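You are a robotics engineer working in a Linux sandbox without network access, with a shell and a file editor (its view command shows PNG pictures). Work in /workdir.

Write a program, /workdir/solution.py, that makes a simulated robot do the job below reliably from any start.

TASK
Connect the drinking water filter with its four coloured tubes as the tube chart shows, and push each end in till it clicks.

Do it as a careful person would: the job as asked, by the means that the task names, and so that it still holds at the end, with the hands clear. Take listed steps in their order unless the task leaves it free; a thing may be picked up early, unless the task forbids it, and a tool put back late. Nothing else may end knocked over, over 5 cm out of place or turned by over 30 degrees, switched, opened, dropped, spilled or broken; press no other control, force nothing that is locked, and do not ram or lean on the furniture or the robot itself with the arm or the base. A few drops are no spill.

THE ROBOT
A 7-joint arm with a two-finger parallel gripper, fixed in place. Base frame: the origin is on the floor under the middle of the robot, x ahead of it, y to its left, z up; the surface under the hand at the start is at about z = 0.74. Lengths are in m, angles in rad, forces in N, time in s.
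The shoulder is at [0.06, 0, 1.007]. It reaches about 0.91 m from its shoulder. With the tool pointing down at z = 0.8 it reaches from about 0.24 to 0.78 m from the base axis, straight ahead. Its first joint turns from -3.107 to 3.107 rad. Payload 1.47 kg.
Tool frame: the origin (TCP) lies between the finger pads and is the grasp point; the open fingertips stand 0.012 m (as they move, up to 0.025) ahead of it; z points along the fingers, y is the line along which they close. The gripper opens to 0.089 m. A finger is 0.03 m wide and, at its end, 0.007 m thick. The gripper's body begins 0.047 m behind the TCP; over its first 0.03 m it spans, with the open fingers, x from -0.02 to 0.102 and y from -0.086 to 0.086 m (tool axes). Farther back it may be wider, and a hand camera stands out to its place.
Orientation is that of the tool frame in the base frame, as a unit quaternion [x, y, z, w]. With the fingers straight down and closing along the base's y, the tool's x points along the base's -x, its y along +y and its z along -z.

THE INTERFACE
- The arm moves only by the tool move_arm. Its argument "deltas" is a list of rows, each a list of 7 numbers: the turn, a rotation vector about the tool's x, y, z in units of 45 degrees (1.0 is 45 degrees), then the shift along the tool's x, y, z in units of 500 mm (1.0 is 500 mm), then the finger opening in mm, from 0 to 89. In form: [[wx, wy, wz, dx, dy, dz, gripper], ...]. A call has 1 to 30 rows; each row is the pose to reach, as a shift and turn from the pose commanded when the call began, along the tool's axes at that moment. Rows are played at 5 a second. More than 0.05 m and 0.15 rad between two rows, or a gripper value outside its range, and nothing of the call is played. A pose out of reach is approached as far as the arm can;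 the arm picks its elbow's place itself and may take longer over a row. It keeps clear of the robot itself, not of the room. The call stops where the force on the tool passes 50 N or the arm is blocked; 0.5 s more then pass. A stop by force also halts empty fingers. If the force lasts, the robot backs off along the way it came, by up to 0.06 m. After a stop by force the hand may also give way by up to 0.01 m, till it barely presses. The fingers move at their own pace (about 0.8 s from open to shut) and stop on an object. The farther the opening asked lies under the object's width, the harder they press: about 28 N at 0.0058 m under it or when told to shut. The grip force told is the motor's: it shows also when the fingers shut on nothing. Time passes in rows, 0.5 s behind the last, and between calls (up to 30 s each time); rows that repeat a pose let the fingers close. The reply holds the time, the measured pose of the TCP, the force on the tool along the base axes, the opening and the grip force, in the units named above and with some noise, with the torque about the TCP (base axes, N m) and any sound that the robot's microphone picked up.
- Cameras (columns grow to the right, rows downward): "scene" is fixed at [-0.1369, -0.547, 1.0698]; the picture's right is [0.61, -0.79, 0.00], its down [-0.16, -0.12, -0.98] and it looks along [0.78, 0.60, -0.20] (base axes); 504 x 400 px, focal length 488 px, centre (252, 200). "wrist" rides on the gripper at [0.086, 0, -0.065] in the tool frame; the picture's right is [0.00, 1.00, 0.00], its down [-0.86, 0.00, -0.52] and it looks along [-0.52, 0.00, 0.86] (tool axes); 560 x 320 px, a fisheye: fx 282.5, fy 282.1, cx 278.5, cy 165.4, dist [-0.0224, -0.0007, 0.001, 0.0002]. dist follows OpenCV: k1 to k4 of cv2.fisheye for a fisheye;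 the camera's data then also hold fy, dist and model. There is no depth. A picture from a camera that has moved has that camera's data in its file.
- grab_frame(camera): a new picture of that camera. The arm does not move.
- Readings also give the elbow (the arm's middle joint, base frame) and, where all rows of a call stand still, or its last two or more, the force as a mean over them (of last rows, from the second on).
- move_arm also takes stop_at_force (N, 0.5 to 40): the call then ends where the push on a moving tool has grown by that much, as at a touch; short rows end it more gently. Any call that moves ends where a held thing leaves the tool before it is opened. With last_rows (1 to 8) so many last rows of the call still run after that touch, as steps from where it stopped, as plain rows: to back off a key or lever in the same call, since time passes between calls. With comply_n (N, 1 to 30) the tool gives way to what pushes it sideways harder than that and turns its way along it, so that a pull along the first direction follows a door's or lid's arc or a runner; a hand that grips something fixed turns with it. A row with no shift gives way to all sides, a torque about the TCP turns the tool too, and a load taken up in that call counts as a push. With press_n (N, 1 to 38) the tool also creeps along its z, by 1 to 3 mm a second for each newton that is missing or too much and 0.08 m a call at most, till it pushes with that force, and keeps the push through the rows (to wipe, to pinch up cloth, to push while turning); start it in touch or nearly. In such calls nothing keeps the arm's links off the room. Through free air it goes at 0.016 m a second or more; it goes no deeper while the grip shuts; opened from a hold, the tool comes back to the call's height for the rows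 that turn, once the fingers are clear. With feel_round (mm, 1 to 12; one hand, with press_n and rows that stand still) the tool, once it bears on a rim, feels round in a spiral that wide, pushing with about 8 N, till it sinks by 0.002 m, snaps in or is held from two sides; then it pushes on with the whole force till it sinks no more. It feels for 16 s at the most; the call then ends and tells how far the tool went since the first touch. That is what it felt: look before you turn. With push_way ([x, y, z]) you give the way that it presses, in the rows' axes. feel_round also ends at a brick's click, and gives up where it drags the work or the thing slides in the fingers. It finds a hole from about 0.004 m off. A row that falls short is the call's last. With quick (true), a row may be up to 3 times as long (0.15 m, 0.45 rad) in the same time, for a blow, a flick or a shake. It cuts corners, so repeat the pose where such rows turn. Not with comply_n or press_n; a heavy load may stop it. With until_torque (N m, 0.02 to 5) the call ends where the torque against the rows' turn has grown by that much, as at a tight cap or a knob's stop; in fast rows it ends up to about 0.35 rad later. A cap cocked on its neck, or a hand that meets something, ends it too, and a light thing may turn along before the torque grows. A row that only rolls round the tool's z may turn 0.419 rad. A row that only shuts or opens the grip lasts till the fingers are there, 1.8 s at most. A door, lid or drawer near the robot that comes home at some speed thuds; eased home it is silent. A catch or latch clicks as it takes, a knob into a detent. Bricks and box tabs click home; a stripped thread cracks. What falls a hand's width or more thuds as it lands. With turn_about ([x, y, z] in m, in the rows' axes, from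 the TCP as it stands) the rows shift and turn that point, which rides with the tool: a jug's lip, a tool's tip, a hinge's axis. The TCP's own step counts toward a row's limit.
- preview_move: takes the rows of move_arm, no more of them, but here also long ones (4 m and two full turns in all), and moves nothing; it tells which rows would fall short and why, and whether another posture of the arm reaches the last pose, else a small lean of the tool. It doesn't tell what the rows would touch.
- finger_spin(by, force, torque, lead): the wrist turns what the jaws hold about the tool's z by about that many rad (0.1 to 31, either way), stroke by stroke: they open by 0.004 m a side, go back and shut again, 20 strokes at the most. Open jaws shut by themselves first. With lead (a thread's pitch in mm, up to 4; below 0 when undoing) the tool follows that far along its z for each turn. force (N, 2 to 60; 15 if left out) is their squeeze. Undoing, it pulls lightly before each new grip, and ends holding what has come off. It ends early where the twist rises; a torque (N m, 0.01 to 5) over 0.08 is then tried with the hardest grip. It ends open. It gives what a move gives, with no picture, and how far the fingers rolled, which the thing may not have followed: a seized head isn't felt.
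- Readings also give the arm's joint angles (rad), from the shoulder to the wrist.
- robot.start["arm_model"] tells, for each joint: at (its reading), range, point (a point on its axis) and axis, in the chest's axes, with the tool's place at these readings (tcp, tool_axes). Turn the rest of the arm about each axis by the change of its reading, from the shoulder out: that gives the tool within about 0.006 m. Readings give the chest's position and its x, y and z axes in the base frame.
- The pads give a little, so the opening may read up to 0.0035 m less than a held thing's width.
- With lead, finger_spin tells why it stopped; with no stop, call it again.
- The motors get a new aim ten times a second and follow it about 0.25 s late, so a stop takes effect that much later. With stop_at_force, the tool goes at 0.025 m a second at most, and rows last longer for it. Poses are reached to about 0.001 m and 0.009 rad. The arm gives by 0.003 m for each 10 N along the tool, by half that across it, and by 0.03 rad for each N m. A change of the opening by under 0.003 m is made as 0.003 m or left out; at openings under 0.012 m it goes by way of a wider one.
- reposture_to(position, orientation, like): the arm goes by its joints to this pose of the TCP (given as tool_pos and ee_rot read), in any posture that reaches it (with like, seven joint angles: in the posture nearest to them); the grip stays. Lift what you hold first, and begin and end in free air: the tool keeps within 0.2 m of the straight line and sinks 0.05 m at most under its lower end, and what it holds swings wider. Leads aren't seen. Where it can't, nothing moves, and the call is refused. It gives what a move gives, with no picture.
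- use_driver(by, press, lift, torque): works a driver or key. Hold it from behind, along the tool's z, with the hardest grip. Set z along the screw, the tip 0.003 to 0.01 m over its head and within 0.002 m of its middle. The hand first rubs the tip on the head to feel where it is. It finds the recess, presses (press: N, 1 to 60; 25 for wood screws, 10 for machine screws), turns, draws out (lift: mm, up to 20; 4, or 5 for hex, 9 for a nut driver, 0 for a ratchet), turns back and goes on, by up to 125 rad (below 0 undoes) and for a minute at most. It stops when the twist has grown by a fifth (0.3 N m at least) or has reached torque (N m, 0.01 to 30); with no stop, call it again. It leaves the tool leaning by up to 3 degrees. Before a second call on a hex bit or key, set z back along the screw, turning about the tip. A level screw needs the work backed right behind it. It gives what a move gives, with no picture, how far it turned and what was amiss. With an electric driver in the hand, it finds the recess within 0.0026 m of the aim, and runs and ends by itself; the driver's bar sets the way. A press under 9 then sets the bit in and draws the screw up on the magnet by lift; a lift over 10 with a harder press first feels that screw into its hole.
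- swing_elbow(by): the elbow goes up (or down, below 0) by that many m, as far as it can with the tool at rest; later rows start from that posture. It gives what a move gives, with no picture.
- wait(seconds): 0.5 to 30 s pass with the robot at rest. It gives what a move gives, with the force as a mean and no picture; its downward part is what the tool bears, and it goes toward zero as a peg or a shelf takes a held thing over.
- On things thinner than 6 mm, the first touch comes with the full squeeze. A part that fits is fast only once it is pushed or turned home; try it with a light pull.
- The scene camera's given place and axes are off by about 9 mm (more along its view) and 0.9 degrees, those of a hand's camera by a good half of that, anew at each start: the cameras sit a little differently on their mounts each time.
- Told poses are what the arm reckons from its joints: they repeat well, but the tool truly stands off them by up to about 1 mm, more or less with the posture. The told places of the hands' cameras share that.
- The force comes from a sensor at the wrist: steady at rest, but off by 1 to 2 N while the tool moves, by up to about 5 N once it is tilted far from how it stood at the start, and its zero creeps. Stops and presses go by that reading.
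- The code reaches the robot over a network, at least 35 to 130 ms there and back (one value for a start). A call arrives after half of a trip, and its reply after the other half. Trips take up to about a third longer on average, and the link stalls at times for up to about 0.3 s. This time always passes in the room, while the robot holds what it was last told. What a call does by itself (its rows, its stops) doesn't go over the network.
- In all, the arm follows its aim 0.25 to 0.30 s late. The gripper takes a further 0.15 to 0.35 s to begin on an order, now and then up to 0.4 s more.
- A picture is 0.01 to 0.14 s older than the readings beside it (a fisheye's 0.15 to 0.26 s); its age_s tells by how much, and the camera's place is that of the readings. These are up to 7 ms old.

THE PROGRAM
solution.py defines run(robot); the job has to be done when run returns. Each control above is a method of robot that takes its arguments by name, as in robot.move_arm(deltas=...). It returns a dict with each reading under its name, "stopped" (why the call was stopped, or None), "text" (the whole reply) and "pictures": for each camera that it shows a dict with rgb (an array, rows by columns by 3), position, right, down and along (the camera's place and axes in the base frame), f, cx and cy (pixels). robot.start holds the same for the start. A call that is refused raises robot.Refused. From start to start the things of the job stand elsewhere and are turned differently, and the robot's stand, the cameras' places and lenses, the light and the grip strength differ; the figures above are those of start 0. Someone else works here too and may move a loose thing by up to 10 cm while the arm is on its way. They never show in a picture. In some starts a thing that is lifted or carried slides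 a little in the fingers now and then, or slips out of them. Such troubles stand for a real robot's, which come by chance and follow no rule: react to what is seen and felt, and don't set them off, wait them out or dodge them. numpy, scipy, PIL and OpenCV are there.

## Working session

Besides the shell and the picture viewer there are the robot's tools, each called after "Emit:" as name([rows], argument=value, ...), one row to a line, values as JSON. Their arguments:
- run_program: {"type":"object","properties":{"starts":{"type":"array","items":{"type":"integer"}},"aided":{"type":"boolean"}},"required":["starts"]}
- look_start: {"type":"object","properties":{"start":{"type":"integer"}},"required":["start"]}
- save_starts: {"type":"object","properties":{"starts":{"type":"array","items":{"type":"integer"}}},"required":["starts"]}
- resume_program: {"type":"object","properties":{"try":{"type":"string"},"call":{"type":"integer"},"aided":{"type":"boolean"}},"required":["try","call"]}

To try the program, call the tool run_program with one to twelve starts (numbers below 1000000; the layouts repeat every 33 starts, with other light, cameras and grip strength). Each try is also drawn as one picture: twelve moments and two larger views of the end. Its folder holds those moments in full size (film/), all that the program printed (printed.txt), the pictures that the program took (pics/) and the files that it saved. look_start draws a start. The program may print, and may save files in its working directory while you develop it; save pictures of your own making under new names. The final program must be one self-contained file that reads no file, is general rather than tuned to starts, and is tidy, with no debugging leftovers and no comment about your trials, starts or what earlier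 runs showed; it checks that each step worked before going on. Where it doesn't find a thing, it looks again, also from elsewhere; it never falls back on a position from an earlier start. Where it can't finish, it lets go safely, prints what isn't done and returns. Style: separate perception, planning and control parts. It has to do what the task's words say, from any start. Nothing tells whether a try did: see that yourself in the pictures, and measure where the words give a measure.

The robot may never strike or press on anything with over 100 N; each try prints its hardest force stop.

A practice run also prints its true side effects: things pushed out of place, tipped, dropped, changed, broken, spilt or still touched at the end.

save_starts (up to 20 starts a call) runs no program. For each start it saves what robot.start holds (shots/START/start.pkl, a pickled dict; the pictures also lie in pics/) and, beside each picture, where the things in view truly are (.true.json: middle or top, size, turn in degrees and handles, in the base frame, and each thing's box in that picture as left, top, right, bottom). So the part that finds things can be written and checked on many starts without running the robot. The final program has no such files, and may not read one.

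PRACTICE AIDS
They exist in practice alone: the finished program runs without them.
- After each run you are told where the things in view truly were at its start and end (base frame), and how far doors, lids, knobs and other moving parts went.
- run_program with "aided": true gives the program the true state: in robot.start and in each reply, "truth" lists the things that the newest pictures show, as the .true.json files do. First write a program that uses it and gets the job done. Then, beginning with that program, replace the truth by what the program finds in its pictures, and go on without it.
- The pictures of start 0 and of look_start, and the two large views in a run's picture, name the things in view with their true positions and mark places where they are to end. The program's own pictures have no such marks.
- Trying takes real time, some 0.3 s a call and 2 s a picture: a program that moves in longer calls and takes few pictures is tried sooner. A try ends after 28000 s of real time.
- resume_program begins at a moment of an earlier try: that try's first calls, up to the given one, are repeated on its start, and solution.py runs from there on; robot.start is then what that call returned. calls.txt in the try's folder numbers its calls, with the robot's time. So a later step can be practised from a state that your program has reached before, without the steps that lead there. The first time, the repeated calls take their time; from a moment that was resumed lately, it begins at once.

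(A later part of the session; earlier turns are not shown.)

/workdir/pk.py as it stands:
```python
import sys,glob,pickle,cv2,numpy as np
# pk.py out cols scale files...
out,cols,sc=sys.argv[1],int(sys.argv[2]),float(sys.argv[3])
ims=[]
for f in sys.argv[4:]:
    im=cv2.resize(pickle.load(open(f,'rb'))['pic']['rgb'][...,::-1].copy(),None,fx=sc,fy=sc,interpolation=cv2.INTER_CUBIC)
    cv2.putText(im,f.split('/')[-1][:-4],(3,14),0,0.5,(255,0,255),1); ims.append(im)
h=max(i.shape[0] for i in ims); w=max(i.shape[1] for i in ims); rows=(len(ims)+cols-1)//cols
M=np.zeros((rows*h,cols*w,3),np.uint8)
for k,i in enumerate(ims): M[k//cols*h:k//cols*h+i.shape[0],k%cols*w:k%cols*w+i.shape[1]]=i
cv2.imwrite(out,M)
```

```bash
cd /workdir && cat src/a_head.py src/b_view.py src/c_filter.py src/d_colour.py
```

```text
"""Connects a drinking water filter with its four coloured tubes, as the tube chart shows.

The hand camera is calibrated on the filter's ports. For each tube, one end is picked up and pushed into its port
till it clicks; then the free end is found, swung over to the other port and pushed in too. After any trouble the
robot looks again and goes on from what it finds. At last it inspects all eight plugs.
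"""
import contextlib
import functools
import itertools
from collections import namedtuple

import cv2
import numpy as np
from scipy.optimize import least_squares
from scipy.sparse.csgraph import connected_components, dijkstra
from scipy.spatial import cKDTree
from scipy.spatial.distance import cdist
from scipy.spatial.transform import Rotation

UP = np.array([0.0, 0.0, 1.0])
TABLE_Z = 0.74

# The tube chart. When one end is plugged in, the other comes to rest `aside` of it and up to `drop` lower,
# with the bend between them `reach` away and `rise` higher. A long tube's free end reaches the table,
# so it is set down `splay` farther out, clear of the filter.
Tube = namedtuple("Tube", "colour ports length aside drop reach rise splay")
TUBES = (Tube("yellow", ("SEDIMENT OUT", "CARBON IN"), 0.38, 0.07, 0.15, 0.135, 0.15, 0.09),
         Tube("green", ("CARBON OUT", "POLISH IN"), 0.38, 0.07, 0.15, 0.135, 0.15, 0.09),
         Tube("red", ("SUPPLY", "SEDIMENT IN"), 0.28, 0.034, 0.021, 0.065, 0.145, 0.0),
         Tube("blue", ("POLISH OUT", "TAP"), 0.28, 0.034, 0.021, 0.065, 0.145, 0.0))

PORTS = {
    "SUPPLY": (-0.072, 0.185), "POLISH IN": (-0.072, 0.125), "CARBON IN": (0.0, 0.125),
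    "SEDIMENT IN": (0.072, 0.125), "POLISH OUT": (-0.072, -0.125), "CARBON OUT": (0.0, -0.125),
    "SEDIMENT OUT": (0.072, -0.125), "TAP": (0.072, -0.185),
}
PORT_HEIGHT, BOARD_HEIGHT = 0.0763, 0.012
SLEEVE_LENGTH, SLEEVE_RADIUS, STEM_LENGTH = 0.025, 0.008, 0.016
# Front, back (along the axis, from the sleeve's front), radius, and whether it is coloured.
END_PARTS = ((STEM_LENGTH, 0.0, 0.0033, 0), (0.0, -SLEEVE_LENGTH, SLEEVE_RADIUS, 1),
             (-SLEEVE_LENGTH, -0.0285, 0.0055, 0), (-0.0285, -0.0325, 0.0043, 0), (-0.0325, -0.1, 0.0032, 1))
LYING_HEIGHT, TUBE_RADIUS, ARCH_SWAY = 0.0074, 0.0035, 0.3
MIN_MATCH = 0.66
OPENING, APPROACH = 0.031, 0.04
PADS, FINGERS = 18, 28
CARRY_Z, STATION_Z, SWING_HEIGHT, HOVER_PITCH = 1.05, 1.09, 0.07, -0.38
# Views for calibrating the hand camera: place along the filter, distance, azimuth and tilt in degrees.
SURVEY = ((0.14, 0.2, 140, 35), (0.14, 0.17, 60, 5), (0.0, 0.21, 0, 5), (-0.14, 0.17, -60, 5), (-0.14, 0.2, -140, 35))
SCAN = ((0.52, 0.38), (0.35, 0.25), (0.55, 0.12), (0.32, 0.0), (0.55, -0.12), (0.35, -0.25), (0.52, -0.38))
STRETCH = (0.16, 0.632)
SLEEVE_WIDTHS, TUBE_WIDTHS = (0.0125, 0.0195), (0.002, 0.009)
HOME_HEIGHT, TUBE_DRAG = 0.0032, 0.8
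ROUNDS, ATTEMPTS, TOUCHES = 3, 6, 24
RIM_SPOTS = np.array([(0.0, 0.0055), (0.007, 0.005), (-0.007, 0.005)])
MAX_TWIST = np.radians(165)
SHOULDER = np.array([0.06, 0.0, 1.007])
CAMERA_AT = np.array([0.086, 0.0, -0.065])
CAMERA_PITCH = np.radians(31.2)


def unit(v):
    v = np.asarray(v, float)
    return v / (np.linalg.norm(v, axis=-1, keepdims=True) + 1e-12)


def wrap(angle):
    return (angle + np.pi) % (2 * np.pi) - np.pi


def heading(azimuth):
    return np.array([np.cos(azimuth), np.sin(azimuth), 0.0])


def azimuth_of(vector):
    return np.arctan2(vector[1], vector[0])


def turn(vector):
    return Rotation.from_rotvec(vector).as_matrix()


def hand_frame(azimuth, pitch=0.0, roll=0.0):
    """Tool axes with the camera towards `azimuth`; a positive pitch raises the camera."""
    (ca, cp, cr), (sa, sp, sr) = np.cos([azimuth, pitch, roll]), np.sin([azimuth, pitch, roll])
    return np.array([[ca, -sa, 0], [sa, ca, 0], [0, 0, 1]]) @ [[cp, sp * sr, sp * cr], [0, -cr, sr], [sp, -cp * sr, -cp * cr]]


def hand_angles(frame):
    azimuth, pitch, roll = Rotation.from_matrix(frame).as_euler("ZYX")
    return np.array([azimuth, -pitch, wrap(roll - np.pi)])



def hand_balls(opening):
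    """The hand as balls (x, y, z, radius) in the tool frame; the pads come first, then the links."""
    pads = [(x, side * (opening / 2 + 0.0035), z, 0.0035)
            for side in (-1, 1) for x in (-0.0115, 0.0, 0.0115) for z in (0.0215, 0.012, 0.002)]
    links = [(x, side * (opening / 2 + y), z, radius) for side in (-1, 1) for x, y, z, radius in (
        (-0.008, 0.007, -0.009, 0.008), (0.008, 0.007, -0.009, 0.008), (0.0, 0.011, -0.025, 0.016),
        (0.0, 0.02, -0.042, 0.016), (0.0, 0.036, -0.058, 0.017))]
    body = [(0.0, y, z, radius) for y in (-0.018, 0.018) for z, radius in ((-0.08, 0.032), (-0.115, 0.039))]
    wrist = [(0.0, 0.0, z, 0.05) for z in (-0.16, -0.205, -0.25)]
    camera = [(0.095, 0.0, -0.08, 0.024), (0.072, 0.0, -0.1, 0.013), (0.052, 0.0, -0.117, 0.013)]
    return np.array(pads + links + body + wrist + camera)


# --------------------------------------------------------------------------------------------------------------
# Perception: camera views, the filter, the tubes and their ends
# --------------------------------------------------------------------------------------------------------------

class View:
    """One picture with its camera's pose, corrected for the error of the camera's mount."""

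    def __init__(self, picture, mount=np.zeros(6), cast=np.ones(3)):
        self.rgb, self.cast = picture["rgb"], cast
        self.clear = np.ones(self.rgb.shape[:2], np.uint8)
        self.shares, self.thicknesses = {}, {}
        left, _, right = np.linalg.svd(np.column_stack([picture[k] for k in ("right", "down", "along")]))
        self.told_axes, self.told_place = left @ right, np.array(picture["position"], float)
        self.focal = np.array([picture["f"], picture.get("fy", picture["f"])])
        self.centre = np.array([picture["cx"], picture["cy"]])
        self.dist = picture.get("dist")
        self.remount(mount)

    def remount(self, mount):
        self.place = self.told_place + self.told_axes @ mount[:3]
        self.axes = self.told_axes @ turn(mount[3:])

    def _stretch(self, angle):
        a2, k = angle * angle, self.dist
        return 1 + a2 * (k[0] + a2 * (k[1] + a2 * (k[2] + a2 * k[3])))

    def project(self, points):
        q = (np.asarray(points) - self.place) @ self.axes
        if self.dist is None:
            return q[..., :2] / np.maximum(q[..., 2:], 1e-3) * self.focal + self.centre
        radius = np.hypot(q[..., 0], q[..., 1]) + 1e-12
        angle = np.arctan2(radius, q[..., 2])
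        return q[..., :2] * (angle * self._stretch(angle) / radius)[..., None] * self.focal + self.centre

    def pixels(self, points):
        return np.rint(self.project(points)).astype(int)

    def ray(self, pixels):
        m = (np.asarray(pixels, float) - self.centre) / self.focal
        if self.dist is None:
            return unit(np.concatenate([m, np.ones_like(m[..., :1])], -1)) @ self.axes.T
        radius = np.linalg.norm(m, axis=-1) + 1e-12
        angle = radius
        for _ in range(6):
            angle = radius / self._stretch(angle)
        local = np.concatenate([m * (np.sin(angle) / radius)[..., None], np.cos(angle)[..., None]], -1)
        return local @ self.axes.T

    def on_level(self, pixels, z):
        ray = self.ray(pixels)
        return self.place + ray * ((z - self.place[2]) / np.minimum(ray[..., 2], -1e-3))[..., None]

    def sample(self, points, image=None):
        """The picture's values where a 2-d array of points is seen."""
        uv = self.project(points).astype(np.float32)
        return cv2.remap(self.rgb if image is None else image, uv[..., 0], uv[..., 1], cv2.INTER_LINEAR)

    def plan(self, xs, ys, z, image=None):
        """The picture as a map of the level z."""
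        x, y = np.meshgrid(xs, ys, indexing="ij")
        return self.sample(np.stack([x, y, np.full_like(x, z)], -1), image)

    def hide(self, centres, radii):
        """Mark what balls in front of the camera cover."""
        for uv, centre, radius in zip(self.project(centres), centres, radii):
            size = 1.2 * self.focal[0] * radius / np.linalg.norm(centre - self.place)
            cv2.circle(self.clear, (int(uv[0]), int(uv[1])), int(size) + 2, 0, -1)

    def shows(self, pixels):
        inside = np.all((pixels >= 0) & (pixels < self.clear.shape[::-1]), axis=1)
        inside[inside] = self.clear[pixels[inside, 1], pixels[inside, 0]] > 0
        return inside

    def values(self, image, points):
        """An image's values where points are seen; nan where they are hidden."""
        uv = self.pixels(points)
        shown = self.shows(uv)
        uv[~shown] = 0
        return np.where(shown, image[uv[:, 1], uv[:, 0]], np.nan)

    def share(self, colour):
        if colour not in self.shares:
            self.shares[colour] = colour_share(cv2.GaussianBlur(self.rgb.astype(np.float32), (0, 0), 0.7) / self.cast, colour)
        return self.shares[colour]

    def thickness(self, colour):
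        """Each pixel's distance from the edge of a colour."""
        if colour not in self.thicknesses:
            mask = cv2.medianBlur((self.share(colour) > 0.5).astype(np.uint8), 3)
            self.thicknesses[colour] = cv2.distanceTransform(mask, cv2.DIST_L2, cv2.DIST_MASK_PRECISE)
        return self.thicknesses[colour]

class Filter:
    """Where the filter stands: middle of the port tops, and turn about the vertical."""

    def __init__(self, pose):
        self.pose = np.array(pose, float)
        self.axes = turn(UP * self.pose[3])
        self.table_z = self.pose[2] - PORT_HEIGHT

    def port(self, name):
        return self.pose[:3] + self.axes[:, :2] @ PORTS[name]

    def to_local(self, points):
        """Points in the filter's axes, with z counted from the table."""
        return (points - [self.pose[0], self.pose[1], self.table_z]) @ self.axes

    def to_base(self, points):
        return np.asarray(points) @ self.axes.T + [self.pose[0], self.pose[1], self.table_z]


def ring_response(grey, step):
    """How well each place of a map matches a port's bullseye; its glinting middle is left out."""
    half = int(0.0098 / step)
    radius = np.hypot(*np.mgrid[-half:half + 1, -half:half + 1]) * step
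    pattern = np.where((radius < 0.0038) | ((radius > 0.0058) & (radius < 0.0082)), 0.3, 1.0)
    pattern = cv2.GaussianBlur(pattern.astype(np.float32), (0, 0), 0.0005 / step)
    mask = ((radius > 0.004) & (radius < 0.0094)).astype(np.float32)
    pattern = (pattern - pattern[mask > 0].mean()) * mask
    mean = cv2.filter2D(grey, -1, mask / mask.sum())
    spread = cv2.filter2D(grey * grey, -1, mask / mask.sum()) - mean * mean
    return cv2.filter2D(grey, -1, pattern) / np.sqrt((np.maximum(spread, 0) + 9) * mask.sum() * (pattern ** 2).sum())


def find_ring(view, near, reach):
    """Pixel of the bullseye within `reach` of a point, or None."""
    if unit(view.place - near)[2] < 0.5:
        return None
    step, rim = 0.0004, 25
    grid = np.arange(-int(reach / step) - rim, int(reach / step) + rim + 1) * step
    grey = view.plan(near[0] + grid, near[1] + grid, near[2]).astype(np.float32).mean(-1)
    score = ring_response(grey, step)
    inner = score[rim:-rim, rim:-rim]
    i, j = np.array(np.unravel_index(inner.argmax(), inner.shape)) + rim
    if score[i, j] < 0.68 or score[i, j] < score[i - 1:i + 2, j - 1:j + 2].max():
        return None
    shift = [0.5 * (a - c) / (a - 2 * b + c - 1e-9) for a, b, c in (score[i - 1:i + 2, j], score[i, j - 1:j + 2])]
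    return view.project(near + [grid[i] + shift[0] * step, grid[j] + shift[1] * step, 0.0])


def cartridge_pattern(yaw, step):
    """Brightness and tealness of the three cartridges seen from above, each with a mean of zero."""
    half = int(0.15 / step)
    grid = np.moveaxis(np.mgrid[-half:half + 1, -half:half + 1], 0, -1) * step @ turn(UP * yaw)[:2, :2]
    across, along = grid[..., 0], np.abs(grid[..., 1])
    inside = (np.abs(across) < 0.095) & (along < 0.112)
    bright, teal = np.full(across.shape, 0.3), np.zeros(across.shape)
    for row, label_bright, label_teal in ((-0.072, 0.55, 1.0), (0.0, 0.35, 0.0), (0.072, 0.45, -0.4)):
        body = (np.abs(across - row) < 0.025) & (along < 0.103)
        bright[body & ((along < 0.074) | (along > 0.088))] = 0.9
        label = body & (along < 0.066) & (across - row < 0.015)
        bright[label], teal[label] = label_bright, label_teal
    layers = [(cv2.GaussianBlur(p, (0, 0), 1.0) - p[inside].mean()) * inside for p in (bright, teal)]
    return [(p / np.linalg.norm(p)).astype(np.float32) for p in layers], (inside / inside.sum()).astype(np.float32)


def search_filter(view, table_z=TABLE_Z):
    """The filter's rough place from the pattern of its cartridges, or None."""
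    step = 0.003
    xs, ys = np.arange(0.15, 1.0, step), np.arange(-0.55, 0.6, step)
    picture = view.plan(xs, ys, table_z + 0.062, cv2.GaussianBlur(view.rgb, (0, 0), 1.2)).astype(np.float32)
    layers = (picture.mean(-1) / 255, (picture[..., 1] - picture[..., 0]) / (picture[..., :2].sum(-1) + 30))
    best_score, best_pose = 0.0, None
    for yaw in np.radians(np.arange(-60, 61, 3)):
        patterns, window = cartridge_pattern(yaw, step)
        score = 1.0
        for layer, pattern in zip(layers, patterns):
            spread = cv2.filter2D(layer * layer, -1, window) - cv2.filter2D(layer, -1, window) ** 2
            scale = np.sqrt((np.maximum(spread, 0) + 0.03 ** 2) * np.count_nonzero(window))
            score = score * np.maximum(cv2.filter2D(layer, -1, pattern) / scale, 0)
        i, j = np.unravel_index(score.argmax(), score.shape)
        if score[i, j] > best_score:
            best_score, best_pose = score[i, j], [xs[i], ys[j], table_z + PORT_HEIGHT, yaw]
    print("search", round(float(best_score), 2), np.round(best_pose, 3))  #DBG
    return Filter(best_pose) if best_score > 0.2 else None


def sight_rings(views, unit_pose, reach):
    """(view, port, pixel) for each bullseye seen near where the filter's pose puts it."""
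    sightings = [(view, name, find_ring(view, unit_pose.port(name), reach)) for view in views for name in PORTS]
    return [s for s in sightings if s[2] is not None]


def calibrate(views, rough):
    """Fit the hand camera's mount and the filter's pose to the bullseyes in several views."""
    x = np.concatenate([np.zeros(6), rough.pose])
    prior = np.array([0.005] * 3 + [0.009] * 3)
    for reach in (0.02, 0.006, 0.003):
        sightings = sight_rings(views, Filter(x[6:]), reach)
        if len(sightings) < 12:
            return None

        def misfit(x):
            for view in views:
                view.remount(x[:6])
            pose = Filter(x[6:])
            pixels = [view.project(pose.port(name)) - pixel for view, name, pixel in sightings]
            return np.concatenate(pixels + [0.3 * x[:6] / prior, [0.3 * (pose.table_z - TABLE_Z) / 0.002]])

        x = least_squares(misfit, x, loss="cauchy", f_scale=1.0 if reach < 0.01 else 3.0, x_scale=0.001).x
        errors = np.linalg.norm(misfit(x)[:-7].reshape(-1, 2), axis=1)
    print("cal", len(errors), np.round(np.sqrt(np.mean(errors**2)), 2), np.round(errors.max(), 2), np.round(x[:6] * 1000, 1), np.round(x[6:], 4))  #DBG
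    return (x[:6], Filter(x[6:])) if np.sum(errors < 1.0) >= 12 else None



def refit_filter(views, guess, reaches):
    """The filter's pose from the bullseyes seen near a guess, with how many of them agree."""
    pose, agreeing = guess, 0
    for reach in reaches:
        sightings = sight_rings(views, pose, reach)
        if not sightings:
            return guess, 0
        seen = np.array([view.on_level(pixel, guess.pose[2]) for view, _, pixel in sightings])

        def misfit(x):
            trial = Filter(guess.pose + [x[0], x[1], 0.0, x[2] / 0.15])
            return np.append((seen - [trial.port(name) for _, name, _ in sightings])[:, :2], x * [0.01, 0.01, 0.1])

        x = least_squares(misfit, np.zeros(3), loss="cauchy", f_scale=reach / 4, x_scale=0.001).x
        pose = Filter(guess.pose + [x[0], x[1], 0.0, x[2] / 0.15])
        agreeing = int(np.sum(np.linalg.norm(misfit(x)[:-3].reshape(-1, 2), axis=1) < 0.002))
    return pose, agreeing
def white_balance(view, filter_):
    """The camera's colour cast, read off the white caps of the cartridges."""
    caps = [[(row + dx, side * y, 0.062) for y in np.linspace(0.06, 0.105, 16) for dx in (-0.01, 0.0, 0.01)]
            for row in (-0.072, 0.0, 0.072) for side in (1, -1)]
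    pixels = view.sample(filter_.to_base(caps)).reshape(-1, 3).astype(float) + 1
    pixels = pixels[pixels.max(1) < 252]
    white = pixels[pixels.sum(1) >= np.percentile(pixels.sum(1), 65)]
    return np.median(white / white[:, 1:2], axis=0)


def colour_share(rgb, colour):
    """From 0 to 1: how surely white-balanced pixels have a tube's colour."""
    logs = np.log(rgb + 5.0)
    red, blue = logs[..., 0] - logs[..., 1], logs[..., 2] - logs[..., 1]
    if colour == "red":
        margin = np.minimum(red - 0.55, red + blue - 0.15) / 0.4
    elif colour == "yellow":
        margin = np.minimum((-blue - 0.42 - 0.7 * np.maximum(red, 0.15)) / 0.3, (red + 0.12) / 0.15)
    elif colour == "green":
        margin = np.minimum((-red - 0.13) / 0.25, (0.3 * red - blue - 0.03) / 0.1)
    else:
        margin = np.minimum(blue - 0.22, blue - red - 0.3) / 0.25
    return np.clip(0.5 + margin, 0, 1).astype(np.float32)
```

```bash
cd /workdir && cat src/e_ends.py src/g_geom.py
```

```text
class End:
    """A tube end: the front of its sleeve, and the way its stem points."""

    def __init__(self, shoulder, axis):
        self.shoulder, self.axis, self.match, self.views = np.array(shoulder, float), unit(axis), 0.0, []
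        self.middle = self.shoulder - self.axis * SLEEVE_LENGTH / 2

    def moved(self, motion):
        """The same end after a rigid motion, given as a function of points."""
        return End(motion(self.shoulder), motion(self.shoulder + self.axis) - motion(self.shoulder))


def draw_end(end, place, rays, blur, spread=0.0):
    """For rays from a place: how much they show an end's colour, and whether they pass near its outline."""
    offset = place - end.shoulder
    cos = rays @ end.axis
    sin = np.sqrt(np.maximum(1 - cos * cos, 1e-4))
    aside = np.abs(rays @ np.cross(end.axis, offset)) / sin
    along = (offset @ end.axis - (rays @ offset) * cos) / (sin * sin)

    def inside(front, back, radius):
        bulge = np.sqrt(np.maximum(radius ** 2 - aside ** 2, 0)) * np.abs(cos)
        return np.minimum(radius - aside, np.minimum(front - along, along - back) * sin + bulge)

    colour = np.zeros(len(rays))
    for front, back, radius, coloured in END_PARTS[::-1 if (end.middle - place) @ end.axis < 0 else 1]:
        edge = spread if coloured else -spread
        colour += (coloured - colour) * np.clip(0.5 + (inside(front, back, radius) + edge) / blur, 0, 1)
    return colour, inside(0.006, -0.045, SLEEVE_RADIUS + 0.004) > 0


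def patch_of(view, end, colour):
    """Rays and colour of the unhidden pixels round an end, and their spacing there."""
    pixel = np.linalg.norm(end.middle - view.place) / view.focal[0]
    stride, reach = max(1, int(0.0009 / pixel)), int(0.04 / pixel)
    uv = np.mgrid[-reach:reach + 1:stride, -reach:reach + 1:stride].reshape(2, -1).T + view.project(end.middle).astype(int)
    uv = uv[view.shows(uv)]
    rays = view.ray(uv)
    near = draw_end(end, view.place, rays, pixel)[1]
    return view.place, rays[near], view.share(colour)[uv[near, 1], uv[near, 0]], 2.2 * pixel


def overlap(end, patch):
    """From 0 to 1: how well an end explains the colour round it."""
    place, rays, seen, blur = patch
    drawn = draw_end(end, place, rays, blur)[0]
    return np.minimum(drawn, seen).sum() / (np.maximum(drawn, seen).sum() + 5)


def fit_end(views, guess, colour, level=None):
    """The end that best explains the views; with a level, one that lies flat with its axis at that height."""
    end = guess
    for widen in (3.0, 1.5, 1.0):
        patches = [patch_of(view, end, colour) for view in views]
        across = np.linalg.svd(end.axis[None])[2][1:]
        start = end

        def moved(x):
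            axis = unit(start.axis + x[3:5] @ across / 0.02)
            return End(start.middle + x[:3] + axis * SLEEVE_LENGTH / 2, axis)

        def misfit(x):
            trial = moved(x)
            terms = [draw_end(trial, place, rays, blur * widen, x[5])[0] - seen for place, rays, seen, blur in patches]
            flat = [] if level is None else [(trial.middle[2] - level) / 0.0001, trial.axis[2] / 0.005]
            return np.concatenate(terms + [flat, x / 0.01, [x[5] / 0.001]])

        end = moved(least_squares(misfit, np.zeros(6), jac=lambda x: slopes(misfit, x), x_scale=0.001,
                                  max_nfev=12, ftol=1e-3).x)
    end.match, end.views = float(np.mean([overlap(end, patch_of(view, end, colour)) for view in views])), views
    return end


def lies_flat(end, level):
    return abs(end.axis[2]) < 0.1 and abs(end.middle[2] - level) < 0.003


def slopes(function, x, step=5e-5):
    here = function(x)
    return np.column_stack([(function(x + shift) - here) / step for shift in np.eye(len(x)) * step])


def sleeve_likeness(view, colour, points):
    """From 0 to 1: whether the colour is as thick as a sleeve where the points are seen; nan where hidden."""
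    radius = (view.values(view.thickness(colour), points) + 0.5) * np.linalg.norm(points - view.place, axis=1) / view.focal[0]
    return np.clip(np.minimum(radius - 0.004, 0.017 - radius) / 0.003, 0, 1)


def thick_spots(view, colour):
    """Pixels where a colour is locally at its thickest."""
    thickness = view.thickness(colour)
    peaks = (thickness >= 2.5) & (thickness >= cv2.dilate(thickness, np.ones((5, 5))))
    return np.argwhere(peaks)[:, ::-1]


def best_apart(points, scores, gap, count):
    """The best of some points that lie a gap apart."""
    chosen = []
    while len(chosen) < count and len(points):
        chosen.append(points[scores.argmax()])
        far = np.linalg.norm(points - chosen[-1], axis=1) > gap
        points, scores = points[far], scores[far]
    return chosen


def likely_axes(views, colour, spot, axes):
    """The ways a stem may point from a spot: colour runs on behind it as a tube, and stops ahead."""
    offsets = np.array([-0.042, -0.036, -0.03, -0.025, -0.008, 0.008, 0.021, 0.027])
    weights = np.array([0.5, 1.0, 1.0, 1.0, 1.0, 1.0, -0.7, -0.7])
    points = spot + axes[:, None] * offsets[:, None]
    score = sum(view.sample(points, cv2.GaussianBlur(view.share(colour), (0, 0), 2.0)) @ weights for view in views)
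    return best_apart(axes, score, 0.4, 3)


def parallax(views, point):
    """The widest angle between the lines of sight to a point."""
    sights = unit([view.place - point for view in views]).reshape(-1, 3)
    return np.arccos(np.min(sights @ sights.T, initial=1.0))


def find_ends(views, colour, allowed):
    """The ends of a colour that two or more views show, the best first."""
    depths = np.geomspace(0.08, 0.55, 260)
    points = np.concatenate([(view.place + view.ray(thick_spots(view, colour))[:, None] * depths[:, None]).reshape(-1, 3)
                             for view in views])
    points = points[allowed(points)]
    likeness = np.sort([np.nan_to_num(sleeve_likeness(view, colour, points)) for view in views], axis=0)
    agreed = likeness[-2] > 0.4
    axes = unit([v for v in itertools.product(range(-8, 9), repeat=3) if np.abs(v).max() == 8])
    ends = []
    for spot in best_apart(points[agreed], likeness.sum(0)[agreed], 0.016, 5):
        seeing = [view for view in views if sleeve_likeness(view, colour, spot[None])[0] > 0.4]
        if parallax(seeing, spot) > 0.3:
            ends += [refined(fit_end(seeing, End(spot + axis * SLEEVE_LENGTH / 2, axis), colour), colour)
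                     for axis in likely_axes(seeing, colour, spot, axes)]
    distinct = []
    for end in sorted(ends, key=lambda end: -end.match - 0.06 * len(end.views)):
        own = [view for view in end.views if not any(in_line(view, end, other) for other in distinct)]
        if end.match > MIN_MATCH and len(own) >= 2:
            distinct.append(end)
    return distinct


def in_line(view, end, other):
    return np.linalg.norm(np.cross(unit(other.middle - view.place), end.middle - view.place)) < 0.012


def refined(end, colour):
    """An end fitted again without the view that shows it worst, if that is partly blocked and can be spared."""
    matches = [overlap(end, patch_of(view, end, colour)) for view in end.views]
    rest = [view for view, match in zip(end.views, matches) if match > min(matches)]
    return fit_end(rest, end, colour) if min(matches) < MIN_MATCH and parallax(rest, end.middle) > 0.3 else end


def likely_places(views, colour, room, allowed):
    """Places worth a closer look: where an end may rest on the table or the filter."""
    points = []
    for view in views:
        rays, depths = view.ray(thick_spots(view, colour)), 0.08
        for _ in range(12):
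            depths = np.minimum(depths + room.solid(view.place + rays * np.reshape(depths, (-1, 1))) - LYING_HEIGHT, 2.0)
        points.append(view.place + rays * depths[:, None])
    points = np.concatenate(points)
    points = points[allowed(points) & (points[:, 2] < room.filter.pose[2] + 0.02)]
    score = np.nansum([sleeve_likeness(view, colour, points) - 0.45 for view in views], axis=0)
    spots = np.array(best_apart(points[score > 0.2], score[score > 0.2], 0.016, 5)).reshape(-1, 3)
    places = []
    while len(spots):
        pair = np.flatnonzero(np.linalg.norm(spots - spots[0], axis=1) < 0.08)
        places.append(spots[pair[:2]].mean(0))
        spots = np.delete(spots, pair, axis=0)
    return places


def lying_tube(views, colour, level, allowed):
    """Points on a level that have a colour in at least two views."""
    points = np.concatenate([view.on_level(np.argwhere(view.thickness(colour) > 0)[::3, ::-1], level) for view in views])
    points = np.unique(np.round(points[allowed(points)] / 0.003), axis=0) * 0.003
    votes = sum(np.nan_to_num(view.values(view.share(colour), points)) > 0.5 for view in views)
    return points[votes >= 2]


def tube_map(view, colour):
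    """Where a view shows a tube's colour; nan on broad patches of it, which hide a tube."""
    broad = cv2.morphologyEx((view.thickness(colour) > 0).astype(np.uint8), cv2.MORPH_OPEN, np.ones((25, 25)))
    return np.where(cv2.dilate(broad, np.ones((9, 9))), np.nan, cv2.dilate(view.share(colour), np.ones((3, 3))))


def trace_tube(views, colour, top, allowed):
    """The middle lines of what has a tube's colour in all views that show it, round a port."""
    points = top + np.mgrid[-0.21:0.21:0.003, -0.21:0.21:0.003, -0.072:0.21:0.003].reshape(3, -1).T
    votes = np.zeros(len(points))
    for view in views:
        seen = view.values(tube_map(view, colour), points)
        possible = ~(seen < 0.5)
        points, votes = points[possible], (votes + (seen >= 0.5))[possible]
    points = points[(votes >= 2) & allowed(points)]
    middles = np.reshape([points[near].mean(0) for near in cKDTree(points).query_ball_point(points, 0.007)], (-1, 3))
    return np.unique(np.round(middles / 0.003), axis=0) * 0.003


def joined(points, ends):
    """Those of some points that hang together with the backs of some ends."""
    points = np.concatenate([[end.shoulder - 0.04 * end.axis for end in ends], points])
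    cells, cell_of = np.unique(np.round(points / 0.01), axis=0, return_inverse=True)
    tree = cKDTree(cells)
    labels = connected_components(tree.sparse_distance_matrix(tree, 3.1, output_type="coo_matrix"))[1][cell_of.ravel()]
    return points[np.isin(labels, labels[:len(ends)])][len(ends):]


def thinned(course, views, colour):
    """A traced tube without the points that more views speak against, unless that leaves a gap."""
    against = sum(view.values(cv2.dilate(tube_map(view, colour), np.ones((3, 3))), course) < 0.5 for view in views)
    least = [against[near].min() for near in cKDTree(course).query_ball_point(course, 0.022)]
    return course[against <= least]


def straight_pieces(points):
    """Straight pieces of a tube, each as a sleeve in its place would be."""
    pieces = []
    for centre in best_apart(points, np.zeros(len(points)), 0.015, 40):
        near = points[np.linalg.norm(points - centre, axis=1) < 0.02]
        if len(near) > 10:
            spreads, axes = np.linalg.eigh(np.cov(near.T))
            if spreads[1] < 0.0032 ** 2 and spreads[2] > 0.009 ** 2:
                pieces += [End(near.mean(0) + axis * SLEEVE_LENGTH / 2, axis) for axis in (axes[:, 2], -axes[:, 2])]
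    return pieces


def distances_along(course, origin):
    """How far each point of a traced tube is from its end near `origin`, measured along the tube."""
    gaps = cdist(course, course)
    return dijkstra(np.where(gaps < 0.012, gaps, 3 * gaps), indices=np.linalg.norm(course - origin, axis=1).argmin())


def hanging_side(view, tube, end, pose):
    """On which side of the hand a held tube hangs: 1 for the tool's +y, -1, or 0 if it is unclear.

    How thick the colour looks tells how far off it is, be it a tube or a sleeve.
    """
    thickness = view.thickness(tube.colour)
    middles = np.argwhere((thickness >= 2.5) & (thickness > cv2.dilate(thickness, np.ones((3, 3))) - 0.6))[:, ::-1]
    middles = middles[view.shows(middles)]
    lengths = np.zeros(2)
    for radius in (TUBE_RADIUS, SLEEVE_RADIUS):
        sizes = radius / (thickness[middles[:, 1], middles[:, 0]] + 0.5)
        points = view.place + view.ray(middles) * view.focal[0] * sizes[:, None] - end.shoulder
        aside, ahead, up = points @ pose.frame[:, 1], points @ heading(pose.angles[0]), points[:, 2]
        near = (np.abs(aside) < 0.11) & (ahead > -0.13) & (ahead < 0.05) & (up > -tube.drop - 0.08) & (up < 0.04)
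        lengths += [sizes[near & (side * aside > 0.015)].sum() for side in (1, -1)]
    print(" areas", np.round(lengths * 1e3))  #DBG
    return int(np.sign(lengths[0] - lengths[1])) if lengths.max() > 1.6 * lengths.min() + 0.008 else 0


def plug_height(view, colour, top):
    """How far a sleeve stands over a port's top, infinite where none is seen."""
    heights = np.arange(-0.003, STEM_LENGTH, 0.0005)
    patch = patch_of(view, End(top + UP * 0.003, -UP), colour)
    matches = [overlap(End(top + UP * height, -UP), patch) for height in heights]
    print("  plug", colour, round(max(matches), 2), round(heights[np.argmax(matches)] * 1000, 1))  #DBG
    return heights[np.argmax(matches)] if max(matches) > 0.45 else np.inf


def standing_height(views, colour, top):
    """A plug's height over its port from several views: infinite if the port is empty, None if they do not tell."""
    plug = End(top + UP * 0.002, -UP)
    seeing = [view for view in views if overlap(plug, patch_of(view, plug, colour)) > 0.3]
    if parallax(seeing, top) > 0.3:
        plug = refined(fit_end(seeing, plug, colour), colour)
        print("   stand", len(plug.views), round(plug.match, 2), ((plug.shoulder - top) * 1000).round(1))  #DBG
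        return plug.middle[2] - SLEEVE_LENGTH / 2 - top[2] if plug.match > 0.75 else None
    return np.inf if not seeing and any(find_ring(view, top, 0.004) is not None for view in views) else None

# --------------------------------------------------------------------------------------------------------------
# Planning: poses and holds, the room round the hand, grasps and paths
# --------------------------------------------------------------------------------------------------------------

class Pose:
    """A place of the TCP with the hand's azimuth (not wrapped, as the wrist has stops), pitch and roll."""

    def __init__(self, position, angles):
        self.position, self.angles = np.array(position, float), np.array([*angles, 0.0][:3], float)
        self.frame = hand_frame(*self.angles)

    @staticmethod
    def holding(point, target, angles):
        """The pose that puts a point of the tool frame on a target."""
        pose = Pose(target, angles)
        pose.position -= pose.frame @ point
        return pose

    def at(self, points):
        return self.position + np.asarray(points) @ self.frame.T

    def shifted(self, shift):
        return Pose(self.position + shift, self.angles)

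    def turned(self, vector, about):
        angles = hand_angles(turn(vector) @ self.frame)
        angles[0] = self.angles[0] + wrap(angles[0] - self.angles[0])
        return Pose(about + turn(vector) @ (self.position - about), angles)

    def backed(self, distance):
        return self.shifted(-distance * self.frame[:, 2])

    def levelled(self, most):
        return Pose(self.position, [self.angles[0], *np.clip(self.angles[1:], -most, most)])

    def distance(self, other):
        return np.linalg.norm(self.position - other.position) + 0.1 * np.linalg.norm(self.angles - other.angles)

    def towards(self, goal, step=0.04, turn_step=0.12):
        """Evenly spaced poses on the way to a goal."""
        shift, swing = goal.position - self.position, goal.angles - self.angles
        count = int(max(1, np.ceil(np.linalg.norm(shift) / step), np.ceil(np.abs(swing).sum() / turn_step)))
        return [Pose(self.position + shift * k / count, self.angles + swing * k / count) for k in range(1, count + 1)]

    def bearing(self):
        return azimuth_of(self.position - SHOULDER)

    def stretch(self):
        """How far the wrist is from the shoulder."""
        back = SHOULDER - self.at([0.0, 0.0, -0.247])
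        along = back @ self.frame[:, 2]
        return np.hypot(along, np.sqrt(max(back @ back - along ** 2, 0)) - 0.076)

    def strain(self):
        """0 for a pose that is easily reached, up to 1 at the arm's limits, infinite beyond."""
        stretch, twist = self.stretch(), abs(self.angles[0] - self.bearing())
        if not STRETCH[0] <= stretch <= STRETCH[1] or twist > MAX_TWIST + 0.02:
            return np.inf
        return max(0.0, (stretch - 0.58) / 0.05, (0.24 - stretch) / 0.08, (twist - 2.6) / 0.5)

    def unwound(self, near=None):
        """The same pose with its azimuth within the wrist's stops, on the side of the azimuth `near`."""
        near = self.bearing() if near is None else near
        azimuth = np.clip(near + wrap(self.angles[0] - near), self.bearing() - MAX_TWIST, self.bearing() + MAX_TWIST)
        return Pose(self.position, [azimuth, *self.angles[1:]])

    def in_reach(self):
        """The nearest pose towards or away from the shoulder that the arm reaches."""
        pose = self
        for _ in range(6):
            excess = pose.stretch() - np.clip(pose.stretch(), *STRETCH)
            if excess:
                pose = pose.shifted(-1.1 * excess * heading(pose.bearing()))
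        return pose


def viewpoint(target, distance, azimuth, tilt):
    """The pose from which the hand camera sees a target above the fingers, looking `tilt` off the vertical."""
    sight = CAMERA_PITCH - 0.14
    return Pose.holding(CAMERA_AT + distance * np.array([-np.sin(sight), 0.0, np.cos(sight)]), target, [azimuth, sight - tilt])


class Hold:
    """How an end sits in the fingers: its shoulder and axis in the tool frame."""

    def __init__(self, shoulder, lean):
        self.shoulder, self.lean = np.array(shoulder, float), lean
        self.axis = np.array([np.sin(lean), 0.0, np.cos(lean)])
        self.back = np.array([np.cos(lean), 0.0, -np.sin(lean)])

    @staticmethod
    def planned(lean, depth):
        """The fingers' corners reach `depth` past the axis and stay clear of the port when the end is home."""
        hold = Hold([-0.015, 0.0, 0.025], lean)
        hold.shoulder += depth * hold.back + (min((depth + 0.0066) * np.tan(lean), 0.03 * np.sin(lean)) + 0.003) * hold.axis
        return hold

    @staticmethod
    def centred(lean, depth):
        """The middle of the sleeve lies at the middle of the fingertips, whose corners reach `depth` past it."""
        hold = Hold([0.0, 0.0, 0.025], lean)
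        hold.shoulder += (depth - 0.015 * abs(np.cos(lean))) * hold.back + SLEEVE_LENGTH / 2 * hold.axis
        return hold

    @staticmethod
    def pressing(lean):
        """The "shoulder" is the place of the fingertips that bears on a sleeve's back."""
        return Hold([0.011, 0.0, 0.025], max(lean, 0.5))

    @staticmethod
    def taken(pose, end):
        """The hold after the fingers have centred an end at this pose."""
        middle, axis = (end.middle - pose.position) @ pose.frame * [1, 0, 1], unit(end.axis @ pose.frame * [1, 0, 1])
        return Hold(middle + axis * SLEEVE_LENGTH / 2, np.arctan2(axis[0], axis[2]))

    def on(self, end, side, near=None):
        """The pose that holds an end so, with the hand towards `side` of it."""
        back = unit(side - end.axis * (side @ end.axis))
        frame = (np.outer(end.axis, self.axis) + np.outer(back, self.back)
                 + np.outer(np.cross(end.axis, back), np.cross(self.axis, self.back)))
        angles = Pose(end.shoulder - frame @ self.shoulder, hand_angles(frame)).unwound(near).angles
        return Pose.holding(self.shoulder - self.axis * SLEEVE_LENGTH / 2, end.middle, angles)

    def upright(self, shoulder, azimuth):
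        """The pose that holds the end stem down."""
        return Pose.holding(self.shoulder, shoulder, [azimuth, -self.lean])

    def end(self, pose):
        return End(pose.at(self.shoulder), pose.frame @ self.axis)



def holds(kind, leans, depths):
    """Holds with their costs, from the costs of leans (in degrees) and of depths."""
    return [(kind(np.radians(lean), depth), leans[lean] + depths[depth]) for lean in leans for depth in depths]


EASY_HOLD = Hold.planned(0.65, 0.011)
FIRST_HOLDS = holds(Hold.planned, {32: 0.3, 39: 0.0, 45: 0.2, 53: 1.2}, {0.0064: 0.4, 0.011: 0.0})
SECOND_HOLDS = holds(Hold.planned, {25: 0.8, 32: 0.0, 39: 0.1, 45: 0.4, 52: 1.2, 60: 2.0, 68: 2.8}, {0.0064: 0.9, 0.012: 0.0})
MOVING_HOLDS = holds(Hold.centred, {45: 0.6, 65: 0.0, 85: 0.0, 105: 0.3}, {0.0052: 0.4, 0.011: 0.0})
LEG_HOLDS = holds(Hold.centred, {45: 0.0, 62: 0.0, 90: 0.0}, {0.014: 0.0, 0.008: 0.6, 0.0035: 1.5})
PIECE_HOLDS = holds(Hold.centred, {70: 0.5, 90: 0.0}, {0.0052: 0.0})
```

```bash
cd /workdir && cat pn.py && python pn.py 035_start88 2 1.6 20 21 22 23
```

```text
import sys,glob,subprocess
# pn.py run cols scale n n n...
r=sys.argv[1]
subprocess.run(['python3','pk.py','viz/a.png',sys.argv[2],sys.argv[3]]+[glob.glob(f'runs/{r}/{int(n):03d}_*.pkl')[0] for n in sys.argv[4:]])
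```

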